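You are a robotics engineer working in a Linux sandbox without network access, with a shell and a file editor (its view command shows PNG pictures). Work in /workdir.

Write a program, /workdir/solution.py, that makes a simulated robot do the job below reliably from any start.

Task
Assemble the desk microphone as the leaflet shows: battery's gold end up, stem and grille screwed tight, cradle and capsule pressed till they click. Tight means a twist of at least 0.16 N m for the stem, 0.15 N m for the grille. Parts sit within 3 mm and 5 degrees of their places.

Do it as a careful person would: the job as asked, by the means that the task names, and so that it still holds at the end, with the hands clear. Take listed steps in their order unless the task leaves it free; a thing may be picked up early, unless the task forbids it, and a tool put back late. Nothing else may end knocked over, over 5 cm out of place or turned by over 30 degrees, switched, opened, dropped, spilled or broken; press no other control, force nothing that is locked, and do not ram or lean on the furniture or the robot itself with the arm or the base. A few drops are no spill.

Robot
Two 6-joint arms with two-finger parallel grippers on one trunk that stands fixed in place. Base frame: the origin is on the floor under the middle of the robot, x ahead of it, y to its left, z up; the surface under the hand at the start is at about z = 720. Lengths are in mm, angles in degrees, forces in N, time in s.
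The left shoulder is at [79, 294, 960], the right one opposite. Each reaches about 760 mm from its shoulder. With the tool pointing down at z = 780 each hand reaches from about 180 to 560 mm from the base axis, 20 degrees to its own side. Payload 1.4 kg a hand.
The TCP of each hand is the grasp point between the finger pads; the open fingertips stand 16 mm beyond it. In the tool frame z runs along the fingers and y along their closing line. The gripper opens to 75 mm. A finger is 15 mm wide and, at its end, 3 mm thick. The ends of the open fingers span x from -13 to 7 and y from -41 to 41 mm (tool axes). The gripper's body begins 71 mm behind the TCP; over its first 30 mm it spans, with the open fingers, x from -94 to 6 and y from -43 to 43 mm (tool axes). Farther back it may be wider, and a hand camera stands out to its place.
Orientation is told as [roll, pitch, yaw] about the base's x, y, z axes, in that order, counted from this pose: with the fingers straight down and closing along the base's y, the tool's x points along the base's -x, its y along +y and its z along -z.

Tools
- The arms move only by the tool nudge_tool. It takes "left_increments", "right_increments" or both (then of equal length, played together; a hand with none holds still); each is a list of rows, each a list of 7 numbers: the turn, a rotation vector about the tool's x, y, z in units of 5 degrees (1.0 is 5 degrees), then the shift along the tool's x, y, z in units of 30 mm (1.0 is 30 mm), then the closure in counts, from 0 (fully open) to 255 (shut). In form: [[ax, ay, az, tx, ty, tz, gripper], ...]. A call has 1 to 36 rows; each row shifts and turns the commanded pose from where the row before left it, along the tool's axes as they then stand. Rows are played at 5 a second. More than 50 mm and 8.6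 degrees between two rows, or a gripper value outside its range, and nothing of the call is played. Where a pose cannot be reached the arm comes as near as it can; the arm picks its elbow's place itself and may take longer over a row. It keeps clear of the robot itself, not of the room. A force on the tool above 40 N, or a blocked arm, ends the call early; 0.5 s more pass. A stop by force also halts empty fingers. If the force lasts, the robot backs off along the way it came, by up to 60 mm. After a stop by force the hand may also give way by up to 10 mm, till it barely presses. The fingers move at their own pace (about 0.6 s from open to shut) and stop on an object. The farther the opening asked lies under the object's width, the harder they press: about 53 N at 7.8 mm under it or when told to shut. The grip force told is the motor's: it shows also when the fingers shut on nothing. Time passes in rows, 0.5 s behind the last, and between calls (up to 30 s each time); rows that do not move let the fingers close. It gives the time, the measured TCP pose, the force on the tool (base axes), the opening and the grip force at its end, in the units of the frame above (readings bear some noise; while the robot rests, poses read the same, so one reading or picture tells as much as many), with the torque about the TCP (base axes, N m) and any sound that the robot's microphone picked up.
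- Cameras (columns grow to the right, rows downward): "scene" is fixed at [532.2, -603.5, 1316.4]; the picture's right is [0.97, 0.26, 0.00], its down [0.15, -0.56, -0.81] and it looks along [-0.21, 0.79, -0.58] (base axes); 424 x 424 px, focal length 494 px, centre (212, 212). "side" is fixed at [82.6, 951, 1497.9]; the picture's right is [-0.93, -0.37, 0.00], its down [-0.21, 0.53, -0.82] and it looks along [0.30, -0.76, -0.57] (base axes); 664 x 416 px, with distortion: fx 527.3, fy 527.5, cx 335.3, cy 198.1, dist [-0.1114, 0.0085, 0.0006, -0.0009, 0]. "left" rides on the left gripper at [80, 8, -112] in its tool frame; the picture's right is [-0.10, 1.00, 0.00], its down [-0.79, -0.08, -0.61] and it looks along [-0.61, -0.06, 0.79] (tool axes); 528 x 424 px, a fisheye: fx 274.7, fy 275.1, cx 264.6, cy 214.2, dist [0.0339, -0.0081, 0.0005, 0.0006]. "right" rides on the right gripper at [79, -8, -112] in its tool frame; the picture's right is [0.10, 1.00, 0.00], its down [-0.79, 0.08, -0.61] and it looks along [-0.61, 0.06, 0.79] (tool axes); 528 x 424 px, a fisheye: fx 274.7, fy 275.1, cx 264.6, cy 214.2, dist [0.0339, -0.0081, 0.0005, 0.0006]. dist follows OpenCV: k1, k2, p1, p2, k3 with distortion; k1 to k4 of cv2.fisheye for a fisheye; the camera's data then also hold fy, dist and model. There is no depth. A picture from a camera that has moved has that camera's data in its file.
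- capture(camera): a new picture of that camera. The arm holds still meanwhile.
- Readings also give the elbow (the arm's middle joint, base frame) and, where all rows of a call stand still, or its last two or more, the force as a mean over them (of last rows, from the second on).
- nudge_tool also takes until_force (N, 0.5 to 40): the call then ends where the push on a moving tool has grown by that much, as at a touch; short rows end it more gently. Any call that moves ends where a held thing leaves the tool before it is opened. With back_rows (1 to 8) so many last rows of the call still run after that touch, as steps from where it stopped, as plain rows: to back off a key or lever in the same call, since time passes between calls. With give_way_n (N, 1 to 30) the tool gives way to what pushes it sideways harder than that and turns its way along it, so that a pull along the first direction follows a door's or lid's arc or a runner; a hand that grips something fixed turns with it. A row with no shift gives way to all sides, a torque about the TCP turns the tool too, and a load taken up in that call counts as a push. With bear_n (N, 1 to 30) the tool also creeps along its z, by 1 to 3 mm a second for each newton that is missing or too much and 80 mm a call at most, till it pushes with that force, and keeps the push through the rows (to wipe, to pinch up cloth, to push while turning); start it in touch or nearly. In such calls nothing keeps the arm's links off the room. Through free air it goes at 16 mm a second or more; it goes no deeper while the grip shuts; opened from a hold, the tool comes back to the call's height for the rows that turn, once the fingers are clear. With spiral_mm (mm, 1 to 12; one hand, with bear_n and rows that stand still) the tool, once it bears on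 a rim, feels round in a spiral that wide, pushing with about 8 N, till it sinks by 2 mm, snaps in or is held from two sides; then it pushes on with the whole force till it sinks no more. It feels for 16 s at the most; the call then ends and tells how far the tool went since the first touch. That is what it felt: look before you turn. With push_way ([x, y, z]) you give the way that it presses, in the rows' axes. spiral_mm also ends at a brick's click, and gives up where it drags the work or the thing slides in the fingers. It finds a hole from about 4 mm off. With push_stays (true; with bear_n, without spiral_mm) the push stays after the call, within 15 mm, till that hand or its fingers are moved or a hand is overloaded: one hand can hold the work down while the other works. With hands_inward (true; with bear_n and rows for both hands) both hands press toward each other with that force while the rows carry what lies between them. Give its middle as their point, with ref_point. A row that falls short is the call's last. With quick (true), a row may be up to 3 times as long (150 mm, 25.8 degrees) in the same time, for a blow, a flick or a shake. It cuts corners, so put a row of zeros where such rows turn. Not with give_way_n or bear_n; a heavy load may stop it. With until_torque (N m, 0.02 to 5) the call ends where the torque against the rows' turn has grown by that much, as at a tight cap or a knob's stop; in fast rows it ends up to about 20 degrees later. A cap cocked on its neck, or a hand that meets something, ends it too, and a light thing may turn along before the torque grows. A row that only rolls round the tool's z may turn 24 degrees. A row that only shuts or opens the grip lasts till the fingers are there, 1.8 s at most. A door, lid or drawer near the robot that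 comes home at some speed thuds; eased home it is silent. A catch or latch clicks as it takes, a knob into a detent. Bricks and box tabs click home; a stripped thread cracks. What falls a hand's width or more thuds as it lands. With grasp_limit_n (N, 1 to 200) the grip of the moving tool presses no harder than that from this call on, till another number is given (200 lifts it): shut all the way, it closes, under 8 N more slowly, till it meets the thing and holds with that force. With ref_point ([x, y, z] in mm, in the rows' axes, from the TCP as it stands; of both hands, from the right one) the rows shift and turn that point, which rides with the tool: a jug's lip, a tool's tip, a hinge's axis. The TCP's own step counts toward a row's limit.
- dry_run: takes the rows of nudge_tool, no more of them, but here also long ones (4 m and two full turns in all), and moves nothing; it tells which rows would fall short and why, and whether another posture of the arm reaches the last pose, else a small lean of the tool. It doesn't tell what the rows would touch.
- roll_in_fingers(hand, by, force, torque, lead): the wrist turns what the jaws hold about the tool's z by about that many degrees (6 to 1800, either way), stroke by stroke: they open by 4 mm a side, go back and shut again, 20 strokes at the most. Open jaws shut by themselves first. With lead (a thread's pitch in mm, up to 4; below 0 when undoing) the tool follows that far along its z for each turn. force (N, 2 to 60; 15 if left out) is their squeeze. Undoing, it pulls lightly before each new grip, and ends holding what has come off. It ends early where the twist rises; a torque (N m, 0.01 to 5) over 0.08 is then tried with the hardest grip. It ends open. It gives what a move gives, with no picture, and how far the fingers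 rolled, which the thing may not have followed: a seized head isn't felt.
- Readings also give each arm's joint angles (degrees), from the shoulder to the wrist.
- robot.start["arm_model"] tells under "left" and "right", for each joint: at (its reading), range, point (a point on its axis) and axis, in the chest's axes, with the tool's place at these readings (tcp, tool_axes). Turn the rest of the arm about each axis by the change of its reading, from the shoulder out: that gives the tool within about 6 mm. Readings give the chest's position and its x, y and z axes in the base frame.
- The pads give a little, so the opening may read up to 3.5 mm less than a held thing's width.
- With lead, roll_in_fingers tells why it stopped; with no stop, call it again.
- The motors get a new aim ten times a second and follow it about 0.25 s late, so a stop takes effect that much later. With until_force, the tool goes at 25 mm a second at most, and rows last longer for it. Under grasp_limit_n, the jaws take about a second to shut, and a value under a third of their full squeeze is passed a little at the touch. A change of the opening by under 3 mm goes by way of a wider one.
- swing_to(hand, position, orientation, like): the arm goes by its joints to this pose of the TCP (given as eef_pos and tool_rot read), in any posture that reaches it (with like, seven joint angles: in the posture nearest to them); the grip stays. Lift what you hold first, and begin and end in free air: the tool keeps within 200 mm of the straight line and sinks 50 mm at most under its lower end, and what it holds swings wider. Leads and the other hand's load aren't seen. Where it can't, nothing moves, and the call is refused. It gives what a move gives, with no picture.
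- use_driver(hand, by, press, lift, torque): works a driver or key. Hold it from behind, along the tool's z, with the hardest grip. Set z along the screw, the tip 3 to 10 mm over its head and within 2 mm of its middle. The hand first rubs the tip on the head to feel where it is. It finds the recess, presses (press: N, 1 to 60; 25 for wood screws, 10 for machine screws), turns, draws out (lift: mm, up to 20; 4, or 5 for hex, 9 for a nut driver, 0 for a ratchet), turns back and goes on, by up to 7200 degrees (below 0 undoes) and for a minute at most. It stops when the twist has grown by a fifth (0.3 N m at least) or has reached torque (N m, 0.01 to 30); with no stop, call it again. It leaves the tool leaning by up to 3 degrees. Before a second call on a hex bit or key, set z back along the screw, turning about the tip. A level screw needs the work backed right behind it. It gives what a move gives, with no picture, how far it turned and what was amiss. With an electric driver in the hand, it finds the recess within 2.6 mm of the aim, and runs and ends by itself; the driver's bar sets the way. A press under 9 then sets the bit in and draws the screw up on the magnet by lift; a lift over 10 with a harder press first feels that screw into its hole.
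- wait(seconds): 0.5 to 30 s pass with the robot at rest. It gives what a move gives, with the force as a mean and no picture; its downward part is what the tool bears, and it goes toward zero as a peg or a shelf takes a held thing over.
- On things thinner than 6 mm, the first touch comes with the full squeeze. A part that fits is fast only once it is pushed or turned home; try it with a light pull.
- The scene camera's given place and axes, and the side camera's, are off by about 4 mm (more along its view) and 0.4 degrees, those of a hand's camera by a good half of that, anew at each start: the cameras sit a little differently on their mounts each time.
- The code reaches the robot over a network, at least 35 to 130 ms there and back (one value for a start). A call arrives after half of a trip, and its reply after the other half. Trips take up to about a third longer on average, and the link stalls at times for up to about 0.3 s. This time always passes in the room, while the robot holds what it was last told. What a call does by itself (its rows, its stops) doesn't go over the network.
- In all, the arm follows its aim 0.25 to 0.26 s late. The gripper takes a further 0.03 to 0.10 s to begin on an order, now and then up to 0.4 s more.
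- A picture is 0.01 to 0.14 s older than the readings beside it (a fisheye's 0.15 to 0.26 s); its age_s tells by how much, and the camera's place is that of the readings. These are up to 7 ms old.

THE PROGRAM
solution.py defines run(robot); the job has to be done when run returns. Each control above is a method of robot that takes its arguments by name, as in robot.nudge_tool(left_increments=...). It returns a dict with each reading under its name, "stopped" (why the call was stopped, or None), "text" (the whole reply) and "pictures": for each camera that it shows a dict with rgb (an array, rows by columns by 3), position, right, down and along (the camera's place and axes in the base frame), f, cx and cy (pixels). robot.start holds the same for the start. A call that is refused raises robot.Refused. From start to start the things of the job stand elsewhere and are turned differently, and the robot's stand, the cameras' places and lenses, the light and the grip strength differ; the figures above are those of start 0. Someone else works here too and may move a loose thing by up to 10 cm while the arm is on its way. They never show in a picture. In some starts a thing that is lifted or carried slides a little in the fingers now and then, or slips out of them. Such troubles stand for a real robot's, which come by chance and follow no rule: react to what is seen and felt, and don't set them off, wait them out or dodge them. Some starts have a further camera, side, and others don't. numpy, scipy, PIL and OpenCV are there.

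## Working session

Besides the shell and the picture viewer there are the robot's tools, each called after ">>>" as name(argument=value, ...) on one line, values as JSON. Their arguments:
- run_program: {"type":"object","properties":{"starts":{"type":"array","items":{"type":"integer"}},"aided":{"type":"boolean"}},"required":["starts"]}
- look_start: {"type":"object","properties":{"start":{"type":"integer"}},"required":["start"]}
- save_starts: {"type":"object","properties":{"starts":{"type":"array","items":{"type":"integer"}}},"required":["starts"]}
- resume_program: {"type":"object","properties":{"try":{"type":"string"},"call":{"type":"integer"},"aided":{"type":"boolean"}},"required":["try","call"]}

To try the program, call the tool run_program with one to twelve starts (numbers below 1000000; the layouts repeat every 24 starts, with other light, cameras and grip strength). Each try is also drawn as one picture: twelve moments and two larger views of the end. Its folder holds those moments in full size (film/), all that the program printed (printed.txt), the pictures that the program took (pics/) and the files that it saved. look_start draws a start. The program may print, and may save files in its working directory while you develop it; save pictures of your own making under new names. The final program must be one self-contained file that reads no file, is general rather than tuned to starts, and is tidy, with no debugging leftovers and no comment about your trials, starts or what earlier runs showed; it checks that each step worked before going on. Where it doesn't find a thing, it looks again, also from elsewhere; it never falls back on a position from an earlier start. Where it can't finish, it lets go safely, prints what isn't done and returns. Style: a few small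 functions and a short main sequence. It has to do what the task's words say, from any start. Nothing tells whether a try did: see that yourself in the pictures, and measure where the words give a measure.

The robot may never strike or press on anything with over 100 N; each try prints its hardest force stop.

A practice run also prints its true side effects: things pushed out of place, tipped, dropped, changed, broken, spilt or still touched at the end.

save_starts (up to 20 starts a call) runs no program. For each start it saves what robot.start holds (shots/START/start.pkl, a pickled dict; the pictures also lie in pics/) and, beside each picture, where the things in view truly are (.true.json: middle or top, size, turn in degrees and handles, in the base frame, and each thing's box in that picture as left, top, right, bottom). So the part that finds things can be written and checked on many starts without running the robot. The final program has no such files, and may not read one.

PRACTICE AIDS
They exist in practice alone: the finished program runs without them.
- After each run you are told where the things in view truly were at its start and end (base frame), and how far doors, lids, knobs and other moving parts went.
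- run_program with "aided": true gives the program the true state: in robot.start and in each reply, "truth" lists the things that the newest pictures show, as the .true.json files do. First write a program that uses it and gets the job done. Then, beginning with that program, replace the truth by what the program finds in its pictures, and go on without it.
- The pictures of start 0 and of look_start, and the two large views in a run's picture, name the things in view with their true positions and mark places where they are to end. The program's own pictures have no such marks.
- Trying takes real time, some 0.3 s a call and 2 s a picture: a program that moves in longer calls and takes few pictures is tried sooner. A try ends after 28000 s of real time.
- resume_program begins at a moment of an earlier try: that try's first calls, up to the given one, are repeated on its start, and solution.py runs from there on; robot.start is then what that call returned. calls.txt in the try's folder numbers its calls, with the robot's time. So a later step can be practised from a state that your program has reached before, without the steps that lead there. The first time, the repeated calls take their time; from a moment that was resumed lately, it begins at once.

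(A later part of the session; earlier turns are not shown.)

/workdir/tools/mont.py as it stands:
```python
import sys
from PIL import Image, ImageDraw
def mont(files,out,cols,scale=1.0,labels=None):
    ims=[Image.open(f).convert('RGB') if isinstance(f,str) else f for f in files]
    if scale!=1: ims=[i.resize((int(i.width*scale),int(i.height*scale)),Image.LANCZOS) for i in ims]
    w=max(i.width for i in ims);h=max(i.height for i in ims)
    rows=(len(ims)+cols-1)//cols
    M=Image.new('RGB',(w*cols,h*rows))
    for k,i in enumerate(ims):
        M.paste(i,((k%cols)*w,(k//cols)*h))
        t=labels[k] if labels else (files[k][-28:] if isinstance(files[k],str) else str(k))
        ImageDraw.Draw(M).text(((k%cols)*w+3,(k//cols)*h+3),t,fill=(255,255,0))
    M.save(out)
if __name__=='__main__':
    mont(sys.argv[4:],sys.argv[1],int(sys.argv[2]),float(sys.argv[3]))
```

View /workdir/view/a.png

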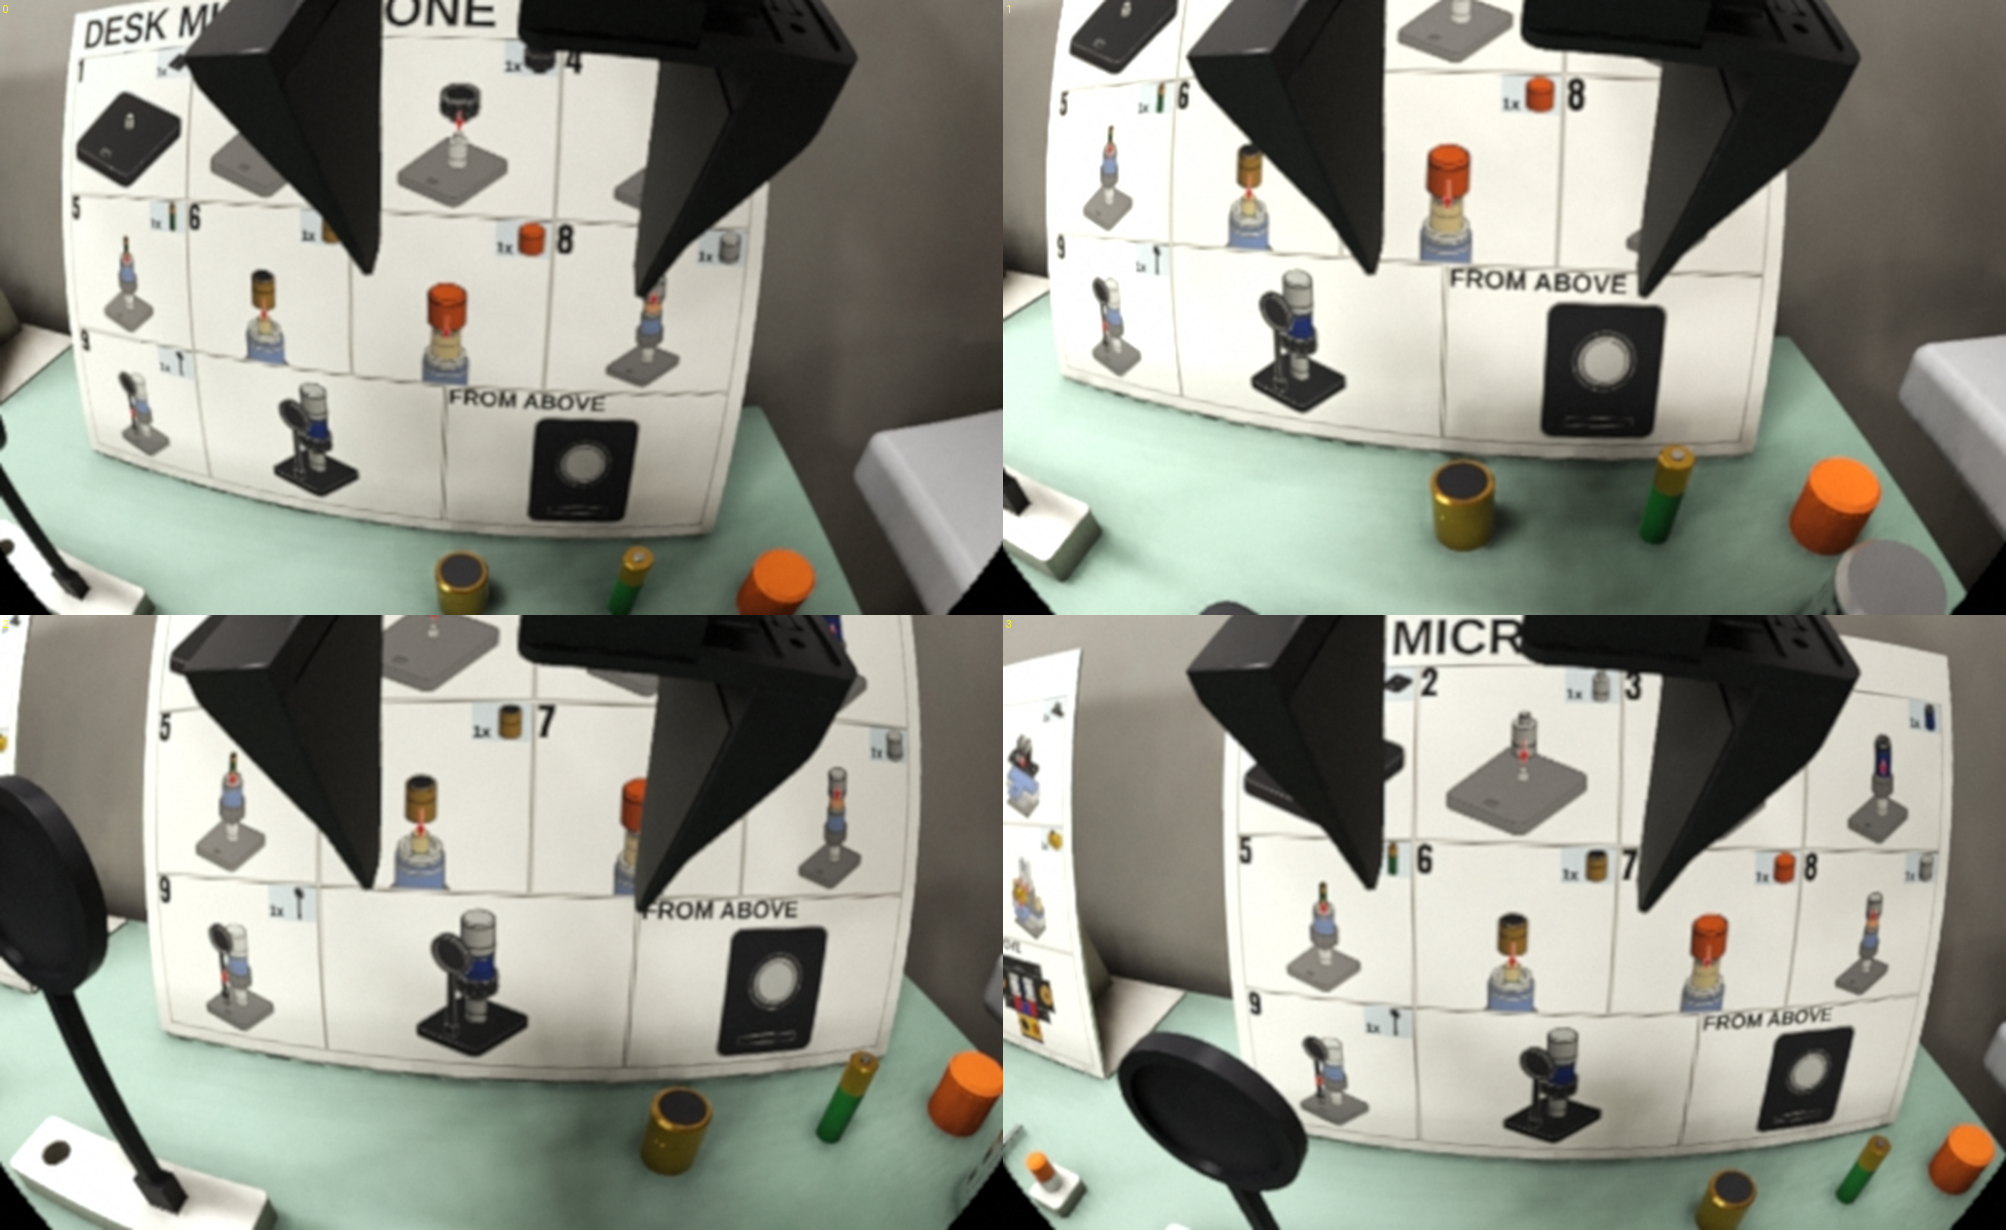

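```bash
cd /workdir; cat > tools/kin.py <<'E'
import numpy as np, pickle
from scipy.spatial.transform import Rotation as Rot
from scipy.optimize import least_squares
R0=np.diag([-1.,1,-1])
def rot(rpy): return Rot.from_euler('xyz',rpy,degrees=True).as_matrix()@R0
class Kin:
    def __init__(s,start,h):
        m=start['arm_model'][h]; idx=[0,1,3,4,5,6]
        s.at=np.array(m['at'])[idx]; s.rng=np.array(m['range'])[idx]
        s.pt=np.array(m['point'])[idx]+start['chest position']; s.ax=np.array(m['axis'])[idx]
        s.ax/=np.linalg.norm(s.ax,axis=1)[:,None]
        s.p=np.array(m['tcp'])+start['chest position']; s.R=np.array(m['tool_axes']).T
    def fk(s,q,full=False):
        R=np.eye(3);t=np.zeros(3);P=[];A=[]
        for k in range(6):
            P.append(R@s.pt[k]+t);A.append(R@s.ax[k])
            Rk=Rot.from_rotvec(s.ax[k]*(q[k]-s.at[k]),degrees=True).as_matrix()
            t=t+R@(s.pt[k]-Rk@s.pt[k]);R=R@Rk
        if full: return R@s.p+t,R@s.R,np.array(P),np.array(A)
        return R@s.p+t,R@s.R
    def ik(s,p,R,q=None):
        q=s.at.copy() if q is None else np.array(q,float)
        for it in range(60):
            pp,RR,P,A=s.fk(q,True)
            e=np.r_[p-pp,200*Rot.from_matrix(R@RR.T).as_rotvec()]
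            if np.linalg.norm(e)<0.05: break
            J=np.vstack([np.cross(A,pp-P).T,200*A.T])
            dq=np.degrees(np.linalg.solve(J.T@J+25*np.eye(6),J.T@e))
            dq*=min(1,20/np.abs(dq).max())
            q=np.clip(q+dq,s.rng[:,0],s.rng[:,1])
        return q,np.linalg.norm(e)
E
cat > tools/t1.py <<'E'
import sys; sys.path.insert(0,'tools')
from kin import *
import glob,json
np.set_printoptions(precision=1,suppress=True,linewidth=200)
d=pickle.load(open('shots/0/start.pkl','rb'))
K={h:Kin(d,h) for h in ('left','right')}
for h in K:
    p,R,P,A=K[h].fk([0,0,90,90,90,0],True);print(p,R,P,A,sep='\n')
for s in (1,2,3):
    e=pickle.load(open(f'shots/{s}/start.pkl','rb'))
    for h in K:
        q=np.array(e[h+'_joint angles'])[[0,1,3,4,5,6]]
        print(K[h].fk(q)[0],e[h+'_eef_pos'])
for z in (740,780,840,900,950,1000):
    out=[]
    for pitch in (0,-15,-30,-45,-60,-75):
        best=0;q=None
        for x in range(300,860,5):
            q,e=K['left'].ik(np.array([x,300,z]),rot([0,pitch,0]),q)
            if e<0.5: best=x-60
        out.append(best)
    print(z,out)
for s in range(24):
    th={}
    for f in glob.glob(f'shots/{s}/pics/*.true.json'):
        for t in json.load(open(f))['things']: th[t['name']]=t
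    print(s,' '.join(f"{n.split()[-1][:4]} {np.hypot(th[n]['centre'][0]-60,th[n]['centre'][1]-300):3.0f}/{np.hypot(th[n]['centre'][0]-60,th[n]['centre'][1]+300):3.0f}" for n in ['cast foot','stem','shock cradle','microphone body','battery','capsule','foam sleeve','grille','pop shield']))
E
python3 tools/t1.py
```

```text
[ 281.1  300.  1043.6]
[[-1. -0.  0.]
 [ 0.  1. -0.]
 [-0. -0. -1.]]
[[  60.1  300.   919. ]
 [  80.1  299.9  959.9]
 [  80.1  299.9 1223.9]
 [ 325.1  299.9 1283.9]
 [ 364.6  300.  1209.9]
 [ 325.1  300.  1174.6]]
[[ 0.  0. -1.]
 [ 0.  1.  0.]
 [ 0.  1.  0.]
 [ 0.  1.  0.]
 [ 1. -0.  0.]
 [-0.  0.  1.]]
[ 281.1 -300.  1043.6]
[[-1. -0. -0.]
 [-0.  1. -0.]
 [ 0. -0. -1.]]
[[  60.1 -300.   919. ]
 [  80.1 -300.   959.9]
 [  80.1 -300.  1223.9]
 [ 325.1 -300.  1283.9]
 [ 364.6 -300.  1209.8]
 [ 325.1 -300.  1174.6]]
[[ 0.  0.  1.]
 [-0.  1.  0.]
 [-0.  1. -0.]
 [-0.  1. -0.]
 [-1. -0.  0.]
 [-0. -0. -1.]]
[332.6 213.1 958.4] [332.9, 213.1, 958.4]
[ 281.7 -435.1 1018.4] [281.7, -434.8, 1018.8]
[ 278.9  183.4 1008.5] [278.9, 183.2, 1008.4]
[ 276.1 -443.2 1017.2] [275.8, -443.3, 1017.7]
[ 271.5  195.6 1028.8] [271.3, 195.5, 1029.0]
[ 300.4 -394.   955.7] [300.2, -394.4, 956.1]
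740 [490, 555, 615, 675, 715, 0]
780 [485, 550, 615, 675, 720, 0]
840 [475, 540, 605, 665, 720, 755]
900 [450, 520, 590, 655, 710, 755]
950 [415, 500, 565, 635, 700, 745]
1000 [350, 465, 540, 615, 680, 735]
0 foot 418/446 stem 606/512 crad 306/604 body 530/574 batt 440/609 caps 530/365 slee 551/477 gril 675/495 shie 468/623
1 foot 530/616 stem 393/539 crad 297/510 body 444/485 batt 532/465 caps 596/574 slee 747/722 gril 681/615 shie 383/627
2 foot 531/529 stem 594/692 crad 375/616 body 611/458 batt 475/641 caps 456/575 slee 689/578 gril 695/479 shie 515/659
3 foot 338/465 stem 480/545 crad 216/640 body 438/596 batt 506/506 caps 516/448 slee 391/687 gril 415/325 shie 345/639
4 foot 441/398 stem 562/493 crad 300/523 body 577/257 batt 502/492 caps 633/335 slee 708/417 gril 595/451 shie 442/552
5 foot 389/396 stem 226/586 crad 226/464 body 664/408 batt 483/270 caps 172/530 slee 529/303 gril 403/256 shie 331/528
6 foot 505/571 stem 354/709 crad 356/561 body 616/517 batt 507/761 caps 520/458 slee 508/699 gril 565/401 shie 453/659
7 foot 478/399 stem 363/429 crad 309/525 body 577/270 batt 667/466 caps 610/493 slee 725/447 gril 673/385 shie 442/552
8 foot 485/579 stem 459/685 crad 323/571 body 550/478 batt 369/467 caps 677/701 slee 717/656 gril 642/625 shie 383/627
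9 foot 549/453 stem 466/699 crad 350/499 body 611/315 batt 487/546 caps 715/302 slee 433/378 gril 507/304 shie 468/518
10 foot 531/595 stem 383/601 crad 462/474 body 601/474 batt 404/499 caps 372/528 slee 615/376 gril 689/573 shie 502/694
11 foot 495/509 stem 378/657 crad 592/645 body 599/469 batt 394/579 caps 716/568 slee 648/361 gril 661/446 shie 515/659
12 foot 475/618 stem 313/711 crad 545/851 body 576/450 batt 361/503 caps 506/512 slee 311/626 gril 557/567 shie 444/697
13 foot 521/370 stem 306/503 crad 518/726 body 670/382 batt 381/552 caps 438/416 slee 418/309 gril 632/453 shie 442/552
14 foot 347/379 stem 426/246 crad 225/576 body 536/181 batt 535/305 caps 280/462 slee 631/361 gril 401/515 shie 331/528
15 foot 509/576 stem 596/834 crad 383/690 body 625/385 batt 327/641 caps 435/483 slee 421/639 gril 512/456 shie 502/694
16 foot 610/366 stem 472/436 crad 364/545 body 670/517 batt 374/629 caps 521/536 slee 382/448 gril 745/482 shie 487/589
17 foot 546/624 stem 454/653 crad 381/629 body 554/465 batt 470/552 caps 634/533 slee 456/478 gril 612/428 shie 502/694
18 foot 487/434 stem 415/519 crad 342/548 body 613/357 batt 402/468 caps 673/358 slee 713/442 gril 590/243 shie 442/552
19 foot 568/455 stem 405/387 crad 322/471 body 616/298 batt 492/647 caps 509/318 slee 756/390 gril 701/446 shie 468/518
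20 foot 413/582 stem 538/780 crad 342/655 body 567/498 batt 425/699 caps 657/461 slee 537/392 gril 623/569 shie 502/694
21 foot 513/411 stem 498/299 crad 303/571 body 563/533 batt 314/508 caps 596/499 slee 384/469 gril 670/388 shie 442/552
22 foot 593/429 stem 461/412 crad 379/481 body 598/307 batt 598/530 caps 424/373 slee 762/347 gril 729/453 shie 538/528
23 foot 427/431 stem 452/272 crad 292/594 body 313/497 batt 500/287 caps 495/535 slee 395/317 gril 528/355 shie 375/557
```

```bash
cd /workdir; cat > tools/dev.py <<'E'
import numpy as np, pickle, os, time
from scipy.spatial.transform import Rotation as Rot
from kin import *
np.set_printoptions(precision=2,suppress=True,linewidth=200)
def pose(r,h): return np.array(r[h+'_eef_pos']),rot(r[h+'_tool_rot'])
def rows(p,R,p2,R2,g,step=40,ang=7):
    rv=Rot.from_matrix(R.T@R2).as_rotvec(degrees=True)
    n=int(max(1,np.ceil(np.linalg.norm(p2-p)/step),np.ceil(np.linalg.norm(rv)/ang)))
    out=[];Rk=R
    for k in range(n):
        out.append([*(rv/n/5),*(Rk.T@(p2-p)/n/30),g]);Rk=Rk@Rot.from_rotvec(rv/n,degrees=True).as_matrix()
    return [[float(x) for x in r] for r in out]
class D:
    def __init__(s,robot):
        s.robot=robot;s.r=robot.start;s.n=0;s.K={h:Kin(robot.start,h) for h in('left','right')} if 'arm_model' in robot.start else None
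        s.truth={}; s.note(robot.start); s.g={'left':0,'right':0}
        os.makedirs('data',exist_ok=True)
    def note(s,r):
        for t in r.get('truth',[]):
            if t['name']=='leaflet' and t['centre'][1]>400: continue
            s.truth[t['name']]=t
    def go(s,h,p,R,**k):
        if np.ndim(R)==1: R=rot(R)
        s.r=s.robot.nudge_tool(**{h+'_increments':rows(*pose(s.r,h),np.array(p,float),R,s.g[h])},**k)
        if s.r['stopped']: print('STOP',s.r['stopped'])
    def cap(s,c,tag=''):
        x=s.robot.capture(camera=c);s.note(x)
        pickle.dump(dict(cam=c,pic=x['pictures'][c],r={k:v for k,v in s.r.items() if k!='pictures'},truth=dict(s.truth),tag=tag),open(f'data/{s.n:03d}.pkl','wb'));s.n+=1
        return x['pictures'][c]
E
cat > solution.py <<'E'
import sys; sys.path.insert(0,'/workdir/tools')
from dev import *
def run(robot):
    d=D(robot); rng=np.random.default_rng(0)
    park={'left':[250,420,1000],'right':[250,-420,1000]}
    for h in park: d.go(h,park[h],[0,0,0])
    d.cap('scene');d.cap('side')
    f=np.array(d.truth['cast foot']['centre'])
    for h,sg in (('right',-1),('left',1)):
        for k in range(14):
            p=[rng.uniform(270,400),rng.uniform(-60,200)*sg,rng.uniform(935,980)]
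            a=np.degrees(np.arctan2(p[1]-300*sg,p[0]-60))
            rpy=[0,rng.uniform(-25,10),a+rng.uniform(-70,70)]
            if d.K[h].ik(np.array(p),rot(rpy))[1]>1: continue
            d.go(h,p,rpy); robot.wait(seconds=0.5); d.cap(h,'wide')
            if k%4==0: d.cap('scene');d.cap('side')
        for n in ['cast foot','stem','shock cradle','microphone body','battery','capsule','foam sleeve','grille']:
            t=d.truth[n];c=np.array(t['centre']);sh=np.array(d.truth['pop shield']['centre'])
            if np.hypot(c[0]-60,c[1]-300*sg)>475: continue
            a=np.degrees(np.arctan2(c[1]-300*sg,c[0]-60))
            for da in (-40,40):
                R=rot([0,0,a+da]);p=np.array([c[0],c[1],815.])
                if min(np.linalg.norm((p+R[:,0]*u-sh)[:2]) for u in(-90,-45,0,50,100))<95: continue
                if (p-R[:,0]*100)[0]>d.truth['leaflet']['centre'][0]-40: continue
                d.go(h,[*p[:2],940],R);d.go(h,p,R); robot.wait(seconds=0.5); d.cap(h,n)
                d.go(h,[*p[:2],940],R)
        d.go(h,park[h],[0,0,0])
E

```

```text
(no output)
```

>>> run_program(starts=[18,23,4], aided=true)

```text
start 18: the program ran to its end; ended at 133 s after 134 calls; force stops 0; side effects: none; picture: runs/005_start18/film.png
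truly, at the start (base frame, mm): cast foot middle [408.0, -40.0, 735.0], turned -90.0 degrees; microphone body middle [405.0, -207.0, 755.0], turned -33.0 degrees; battery middle [373.0, 48.0, 745.0], turned 100.0 degrees; foam sleeve middle [500.0, -261.0, 736.0], turned -59.0 degrees; pop shield middle [450.0, 91.0, 812.0], turned -90.0 degrees; stem middle [413.0, 81.0, 744.0], turned 20.0 degrees; shock cradle middle [369.0, 153.0, 740.0], turned 139.0 degrees; capsule middle [417.0, -271.0, 736.0], turned 157.0 degrees; grille middle [296.0, -241.0, 743.0], turned -27.0 degrees; link plug middle [460.0, 265.0, 740.0], turned -90.0 degrees; camera bracket middle [350.0, 327.0, 725.0], turned -94.0 degrees; leaflet middle [619.0, -40.0, 867.0], turned -90.0 degrees; lock pin middle [464.0, 330.0, 727.0], turned -90.0 degrees; lock pin middle [464.0, 385.0, 727.0], turned -90.0 degrees; thumb nut middle [311.0, 460.0, 733.0], turned -90.0 degrees
truly, at the end (base frame, mm): cast foot middle [408.0, -40.0, 735.0], turned -90.0 degrees; microphone body middle [405.0, -207.0, 755.0], turned -33.0 degrees; battery middle [373.0, 48.0, 745.0], turned 100.0 degrees; foam sleeve middle [500.0, -261.0, 736.0], turned -59.0 degrees; pop shield middle [450.0, 91.0, 812.0], turned -90.0 degrees; stem middle [413.0, 81.0, 744.0], turned 20.0 degrees; shock cradle middle [369.0, 153.0, 740.0], turned 139.0 degrees; capsule middle [417.0, -271.0, 736.0], turned 157.0 degrees; grille middle [296.0, -241.0, 743.0], turned -27.0 degrees; thumb nut middle [311.0, 460.0, 733.0], turned -90.0 degrees; camera bracket middle [350.0, 327.0, 725.0], turned -94.0 degrees; lock pin middle [464.0, 385.0, 727.0], turned -90.0 degrees; lock pin middle [464.0, 330.0, 727.0], turned -90.0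 degrees; link plug middle [460.0, 265.0, 740.0], turned -90.0 degrees; spacer plate middle [321.0, 700.0, 726.0], turned -87.0 degrees; gripper body middle [403.0, 700.0, 753.0], turned -92.0 degrees

start 23: the program ran to its end; ended at 178 s after 169 calls; force stops 0; side effects: none; picture: runs/005_start23/film.png
truly, at the start (base frame, mm): cast foot middle [367.0, 3.0, 735.0], turned 83.0 degrees; microphone body middle [319.0, 124.0, 755.0], turned -130.0 degrees; battery middle [298.0, -140.0, 745.0], turned -166.0 degrees; foam sleeve middle [250.0, -46.0, 736.0], turned 147.0 degrees; pop shield middle [400.0, 141.0, 812.0], turned -90.0 degrees; stem middle [253.0, -109.0, 744.0], turned -69.0 degrees; shock cradle middle [342.0, 223.0, 740.0], turned -11.0 degrees; capsule middle [478.0, 34.0, 736.0], turned 166.0 degrees; grille middle [370.0, -128.0, 743.0], turned 128.0 degrees; link plug middle [410.0, 315.0, 740.0], turned -90.0 degrees; leaflet middle [572.0, -52.0, 867.0], turned -91.0 degrees; camera bracket middle [300.0, 377.0, 725.0], turned -94.0 degrees; lock pin middle [414.0, 380.0, 727.0], turned -90.0 degrees; lock pin middle [414.0, 435.0, 727.0], turned -90.0 degrees; thumb nut middle [261.0, 510.0, 733.0], turned -90.0 degrees
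truly, at the end (base frame, mm): cast foot middle [367.0, 3.0, 735.0], turned 83.0 degrees; microphone body middle [319.0, 124.0, 755.0], turned -130.0 degrees; battery middle [298.0, -140.0, 745.0], turned -166.0 degrees; foam sleeve middle [250.0, -46.0, 736.0], turned 147.0 degrees; pop shield middle [400.0, 141.0, 812.0], turned -90.0 degrees; stem middle [253.0, -109.0, 744.0], turned -69.0 degrees; shock cradle middle [342.0, 223.0, 740.0], turned -11.0 degrees; capsule middle [478.0, 34.0, 736.0], turned 166.0 degrees; grille middle [370.0, -128.0, 743.0], turned 128.0 degrees; thumb nut middle [261.0, 510.0, 733.0], turned -90.0 degrees; camera bracket middle [300.0, 377.0, 725.0], turned -94.0 degrees; lock pin middle [414.0, 435.0, 727.0], turned -90.0 degrees; lock pin middle [414.0, 380.0, 727.0], turned -90.0 degrees; link plug middle [410.0, 315.0, 740.0], turned -90.0 degrees; leaflet middle [569.0, 560.0, 867.0], turned -90.0 degrees; spacer plate middle [271.0, 750.0, 726.0], turned -87.0 degrees

start 4: the program ran to its end; ended at 158 s after 154 calls; force stops 0; side effects: none; picture: runs/005_start4/film.png
truly, at the start (base frame, mm): cast foot middle [352.0, -30.0, 735.0], turned -29.0 degrees; microphone body middle [305.0, -222.0, 755.0], turned 81.0 degrees; battery middle [456.0, -8.0, 745.0], turned 108.0 degrees; foam sleeve middle [476.0, -273.0, 736.0], turned 2.0 degrees; pop shield middle [450.0, 91.0, 812.0], turned -90.0 degrees; stem middle [491.0, -60.0, 744.0], turned -70.0 degrees; shock cradle middle [321.0, 153.0, 740.0], turned -48.0 degrees; capsule middle [390.0, -240.0, 736.0], turned -17.0 degrees; grille middle [476.0, -125.0, 743.0], turned -2.0 degrees; link plug middle [460.0, 265.0, 740.0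], turned -90.0 degrees; camera bracket middle [350.0, 327.0, 725.0], turned -94.0 degrees; lock pin middle [464.0, 330.0, 727.0], turned -90.0 degrees; leaflet middle [619.0, -40.0, 867.0], turned -90.0 degrees; lock pin middle [464.0, 385.0, 727.0], turned -90.0 degrees; thumb nut middle [311.0, 460.0, 733.0], turned -90.0 degrees
truly, at the end (base frame, mm): cast foot middle [352.0, -30.0, 735.0], turned -29.0 degrees; microphone body middle [305.0, -222.0, 755.0], turned 81.0 degrees; battery middle [456.0, -8.0, 745.0], turned 108.0 degrees; foam sleeve middle [476.0, -273.0, 736.0], turned 2.0 degrees; pop shield middle [450.0, 91.0, 812.0], turned -90.0 degrees; stem middle [491.0, -60.0, 744.0], turned -70.0 degrees; shock cradle middle [321.0, 153.0, 740.0], turned -48.0 degrees; capsule middle [390.0, -240.0, 736.0], turned -17.0 degrees; grille middle [476.0, -125.0, 743.0], turned -2.0 degrees; thumb nut middle [311.0, 460.0, 733.0], turned -90.0 degrees; camera bracket middle [350.0, 327.0, 725.0], turned -94.0 degrees; lock pin middle [464.0, 385.0, 727.0], turned -90.0 degrees; lock pin middle [464.0, 330.0, 727.0], turned -90.0 degrees; link plug middle [460.0, 265.0, 740.0], turned -90.0 degrees; spacer plate middle [321.0, 700.0, 726.0], turned -87.0 degrees; leaflet middle [619.0, 510.0, 867.0], turned -90.0 degrees
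```

```bash
cd /workdir; cat > tools/ld.py <<'E'
import pickle,glob,numpy as np,cv2
from PIL import Image
from mont import mont
def load(run): return [pickle.load(open(f,'rb')) for f in sorted(glob.glob(f'/workdir/runs/{run}/data/*.pkl'))]
E
python3 - <<'E'
import sys; sys.path.insert(0,'tools')
from ld import *
seen={}
for run in ['005_start23','005_start18','005_start4']:
    D=load(run); print(run,[(i,d['cam'][0],d['tag']) for i,d in enumerate(D) if d['tag'] not in('','wide')])
    for d in D:
        if d['tag'] not in('','wide'): seen.setdefault(d['tag'],[]).append(d)
ims=[Image.fromarray(v[0]['pic']['rgb']).crop((140,20,400,240)) for v in seen.values()]
mont(ims,'view/a.png',4,1.9,list(seen))
E
```

```text
005_start23 [(23, 'r', 'cast foot'), (24, 'r', 'stem'), (25, 'r', 'stem'), (26, 'r', 'battery'), (27, 'r', 'battery'), (28, 'r', 'foam sleeve'), (29, 'r', 'foam sleeve'), (30, 'r', 'grille'), (31, 'r', 'grille'), (51, 'l', 'cast foot'), (52, 'l', 'stem'), (53, 'l', 'stem'), (54, 'l', 'shock cradle'), (55, 'l', 'foam sleeve'), (56, 'l', 'foam sleeve')]
005_start18 [(23, 'r', 'cast foot'), (24, 'r', 'microphone body'), (25, 'r', 'microphone body'), (26, 'r', 'capsule'), (27, 'r', 'capsule'), (28, 'r', 'foam sleeve'), (29, 'r', 'grille'), (30, 'r', 'grille')]
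005_start4 [(23, 'r', 'cast foot'), (24, 'r', 'microphone body'), (25, 'r', 'microphone body'), (26, 'r', 'capsule'), (27, 'r', 'capsule'), (28, 'r', 'foam sleeve'), (29, 'r', 'foam sleeve'), (30, 'r', 'grille'), (31, 'r', 'grille'), (51, 'l', 'cast foot'), (52, 'l', 'cast foot'), (53, 'l', 'shock cradle')]
```

View /workdir/view/a.png

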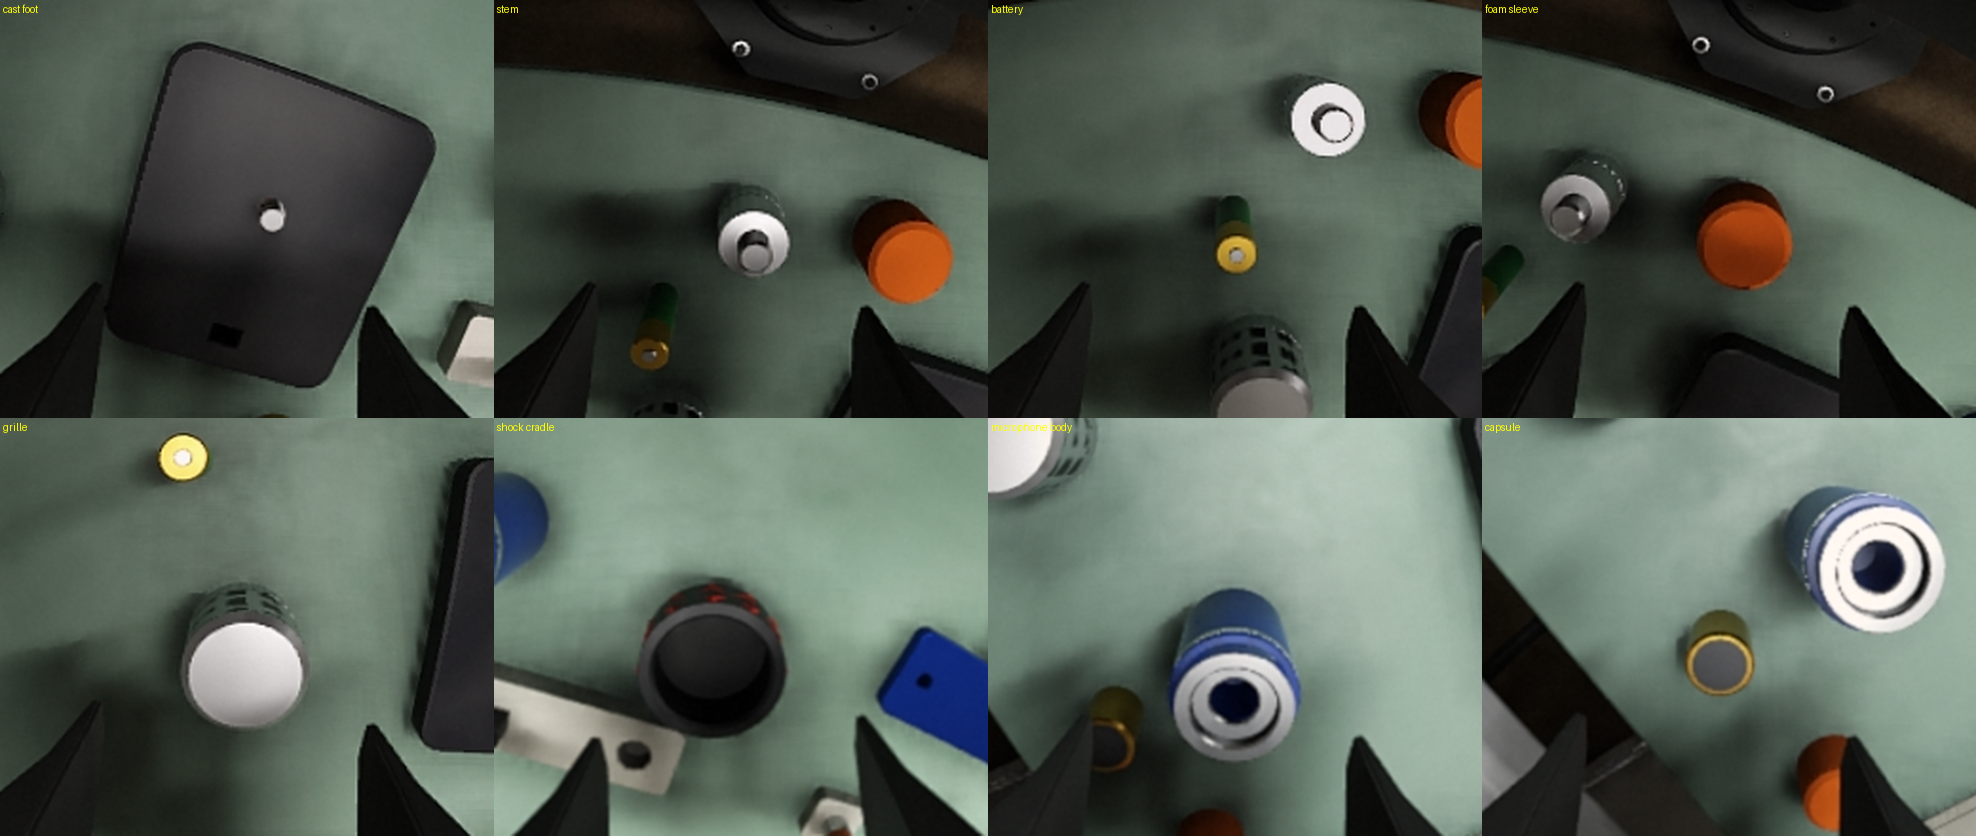

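```bash
cd /workdir; cat > tools/vis.py <<'E'
import numpy as np, cv2
from scipy.spatial.transform import Rotation as Rot
from scipy.ndimage import map_coordinates
from PIL import Image
def cam_pose(pic):
    R=np.array([pic['right'],pic['down'],pic['along']]).T
    U,_,V=np.linalg.svd(R); return np.array(pic['position'],float),U@V
def project(pic,c,R,P):
    X=(P-c)@R; r=np.hypot(X[...,0],X[...,1])+1e-9
    if pic.get('model')=='fisheye':
        t=np.arctan2(r,X[...,2]);k=pic['dist'];t2=t*t
        s=t*(1+t2*(k[0]+t2*(k[1]+t2*(k[2]+t2*k[3]))))/r
    else:
        s=1/X[...,2]
        if 'dist' in pic:
            q=(r*s)**2;k=pic['dist'];s=s*(1+q*(k[0]+q*k[1]))
    return np.stack([pic['f']*s*X[...,0]+pic['cx']-.5,pic.get('fy',pic['f'])*s*X[...,1]+pic['cy']-.5],-1)
def circle(r,z,n=36):
    a=np.arange(n)*2*np.pi/n
    return np.c_[r*np.cos(a),r*np.sin(a),np.full(n,z)],np.c_[-np.sin(a),np.cos(a),np.zeros(n)]
def rect(w,h,z,rc=0,cx=0,cy=0,step=4):
    P=[];T=[]
    for sx in(-1,1):
        for y in np.linspace(-h/2+rc,h/2-rc,max(3,int(h/step))): P.append([cx+sx*w/2,cy+y,z]);T.append([0,sx,0])
        for x in np.linspace(-w/2+rc,w/2-rc,max(3,int(w/step))): P.append([cx+x,cy+sx*h/2,z]);T.append([-sx,0,0])
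    return np.array(P,float),np.array(T,float)
def Rz(a): return Rot.from_euler('z',a,degrees=True).as_matrix()
def draw(pic,uv,s=3,crop=None,col=(255,0,255)):
    im=cv2.resize(pic['rgb'],None,fx=s,fy=s,interpolation=cv2.INTER_CUBIC)
    for u in uv:
        if np.all(np.abs(u)<2000): cv2.circle(im,(int((u[0]+.5)*s*16-8),int((u[1]+.5)*s*16-8)),14,col,-1,cv2.LINE_AA,4)
    im=Image.fromarray(im)
    return im.crop([c*s for c in crop]) if crop else im
E
cat > tools/t2.py <<'E'
import sys; sys.path.insert(0,'tools')
from ld import *; from vis import *
M={'cast foot':[rect(104,127,18,10),circle(4.5,30,12)],'stem':[circle(13,36),circle(6,48,18)],'shock cradle':[circle(26,41),circle(22,41)],'microphone body':[circle(19,71),circle(13.5,71)],
'battery':[circle(7,49,18)],'capsule':[circle(13,32)],'foam sleeve':[circle(17.5,31)],'grille':[circle(20,47)]}
def world(d):
    P=[];T=[]
    for n,cs in M.items():
        t=d['truth'][n];R=Rz(t['yaw'])
        for p,tt in cs: P.append(p@R.T+[*t['centre'][:2],720]);T.append(tt@R.T)
    return np.vstack(P),np.vstack(T)
if __name__=='__main__':
    D=load('005_start23');ims=[]
    for i in (0,2,9,23,32,51):
        d=D[i];ims.append(draw(d['pic'],project(d['pic'],*cam_pose(d['pic']),world(d)[0]),s=2)) 
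    mont(ims,'view/a.png',3,0.62)
E
python3 tools/t2.py
```

```text
(no output)
```

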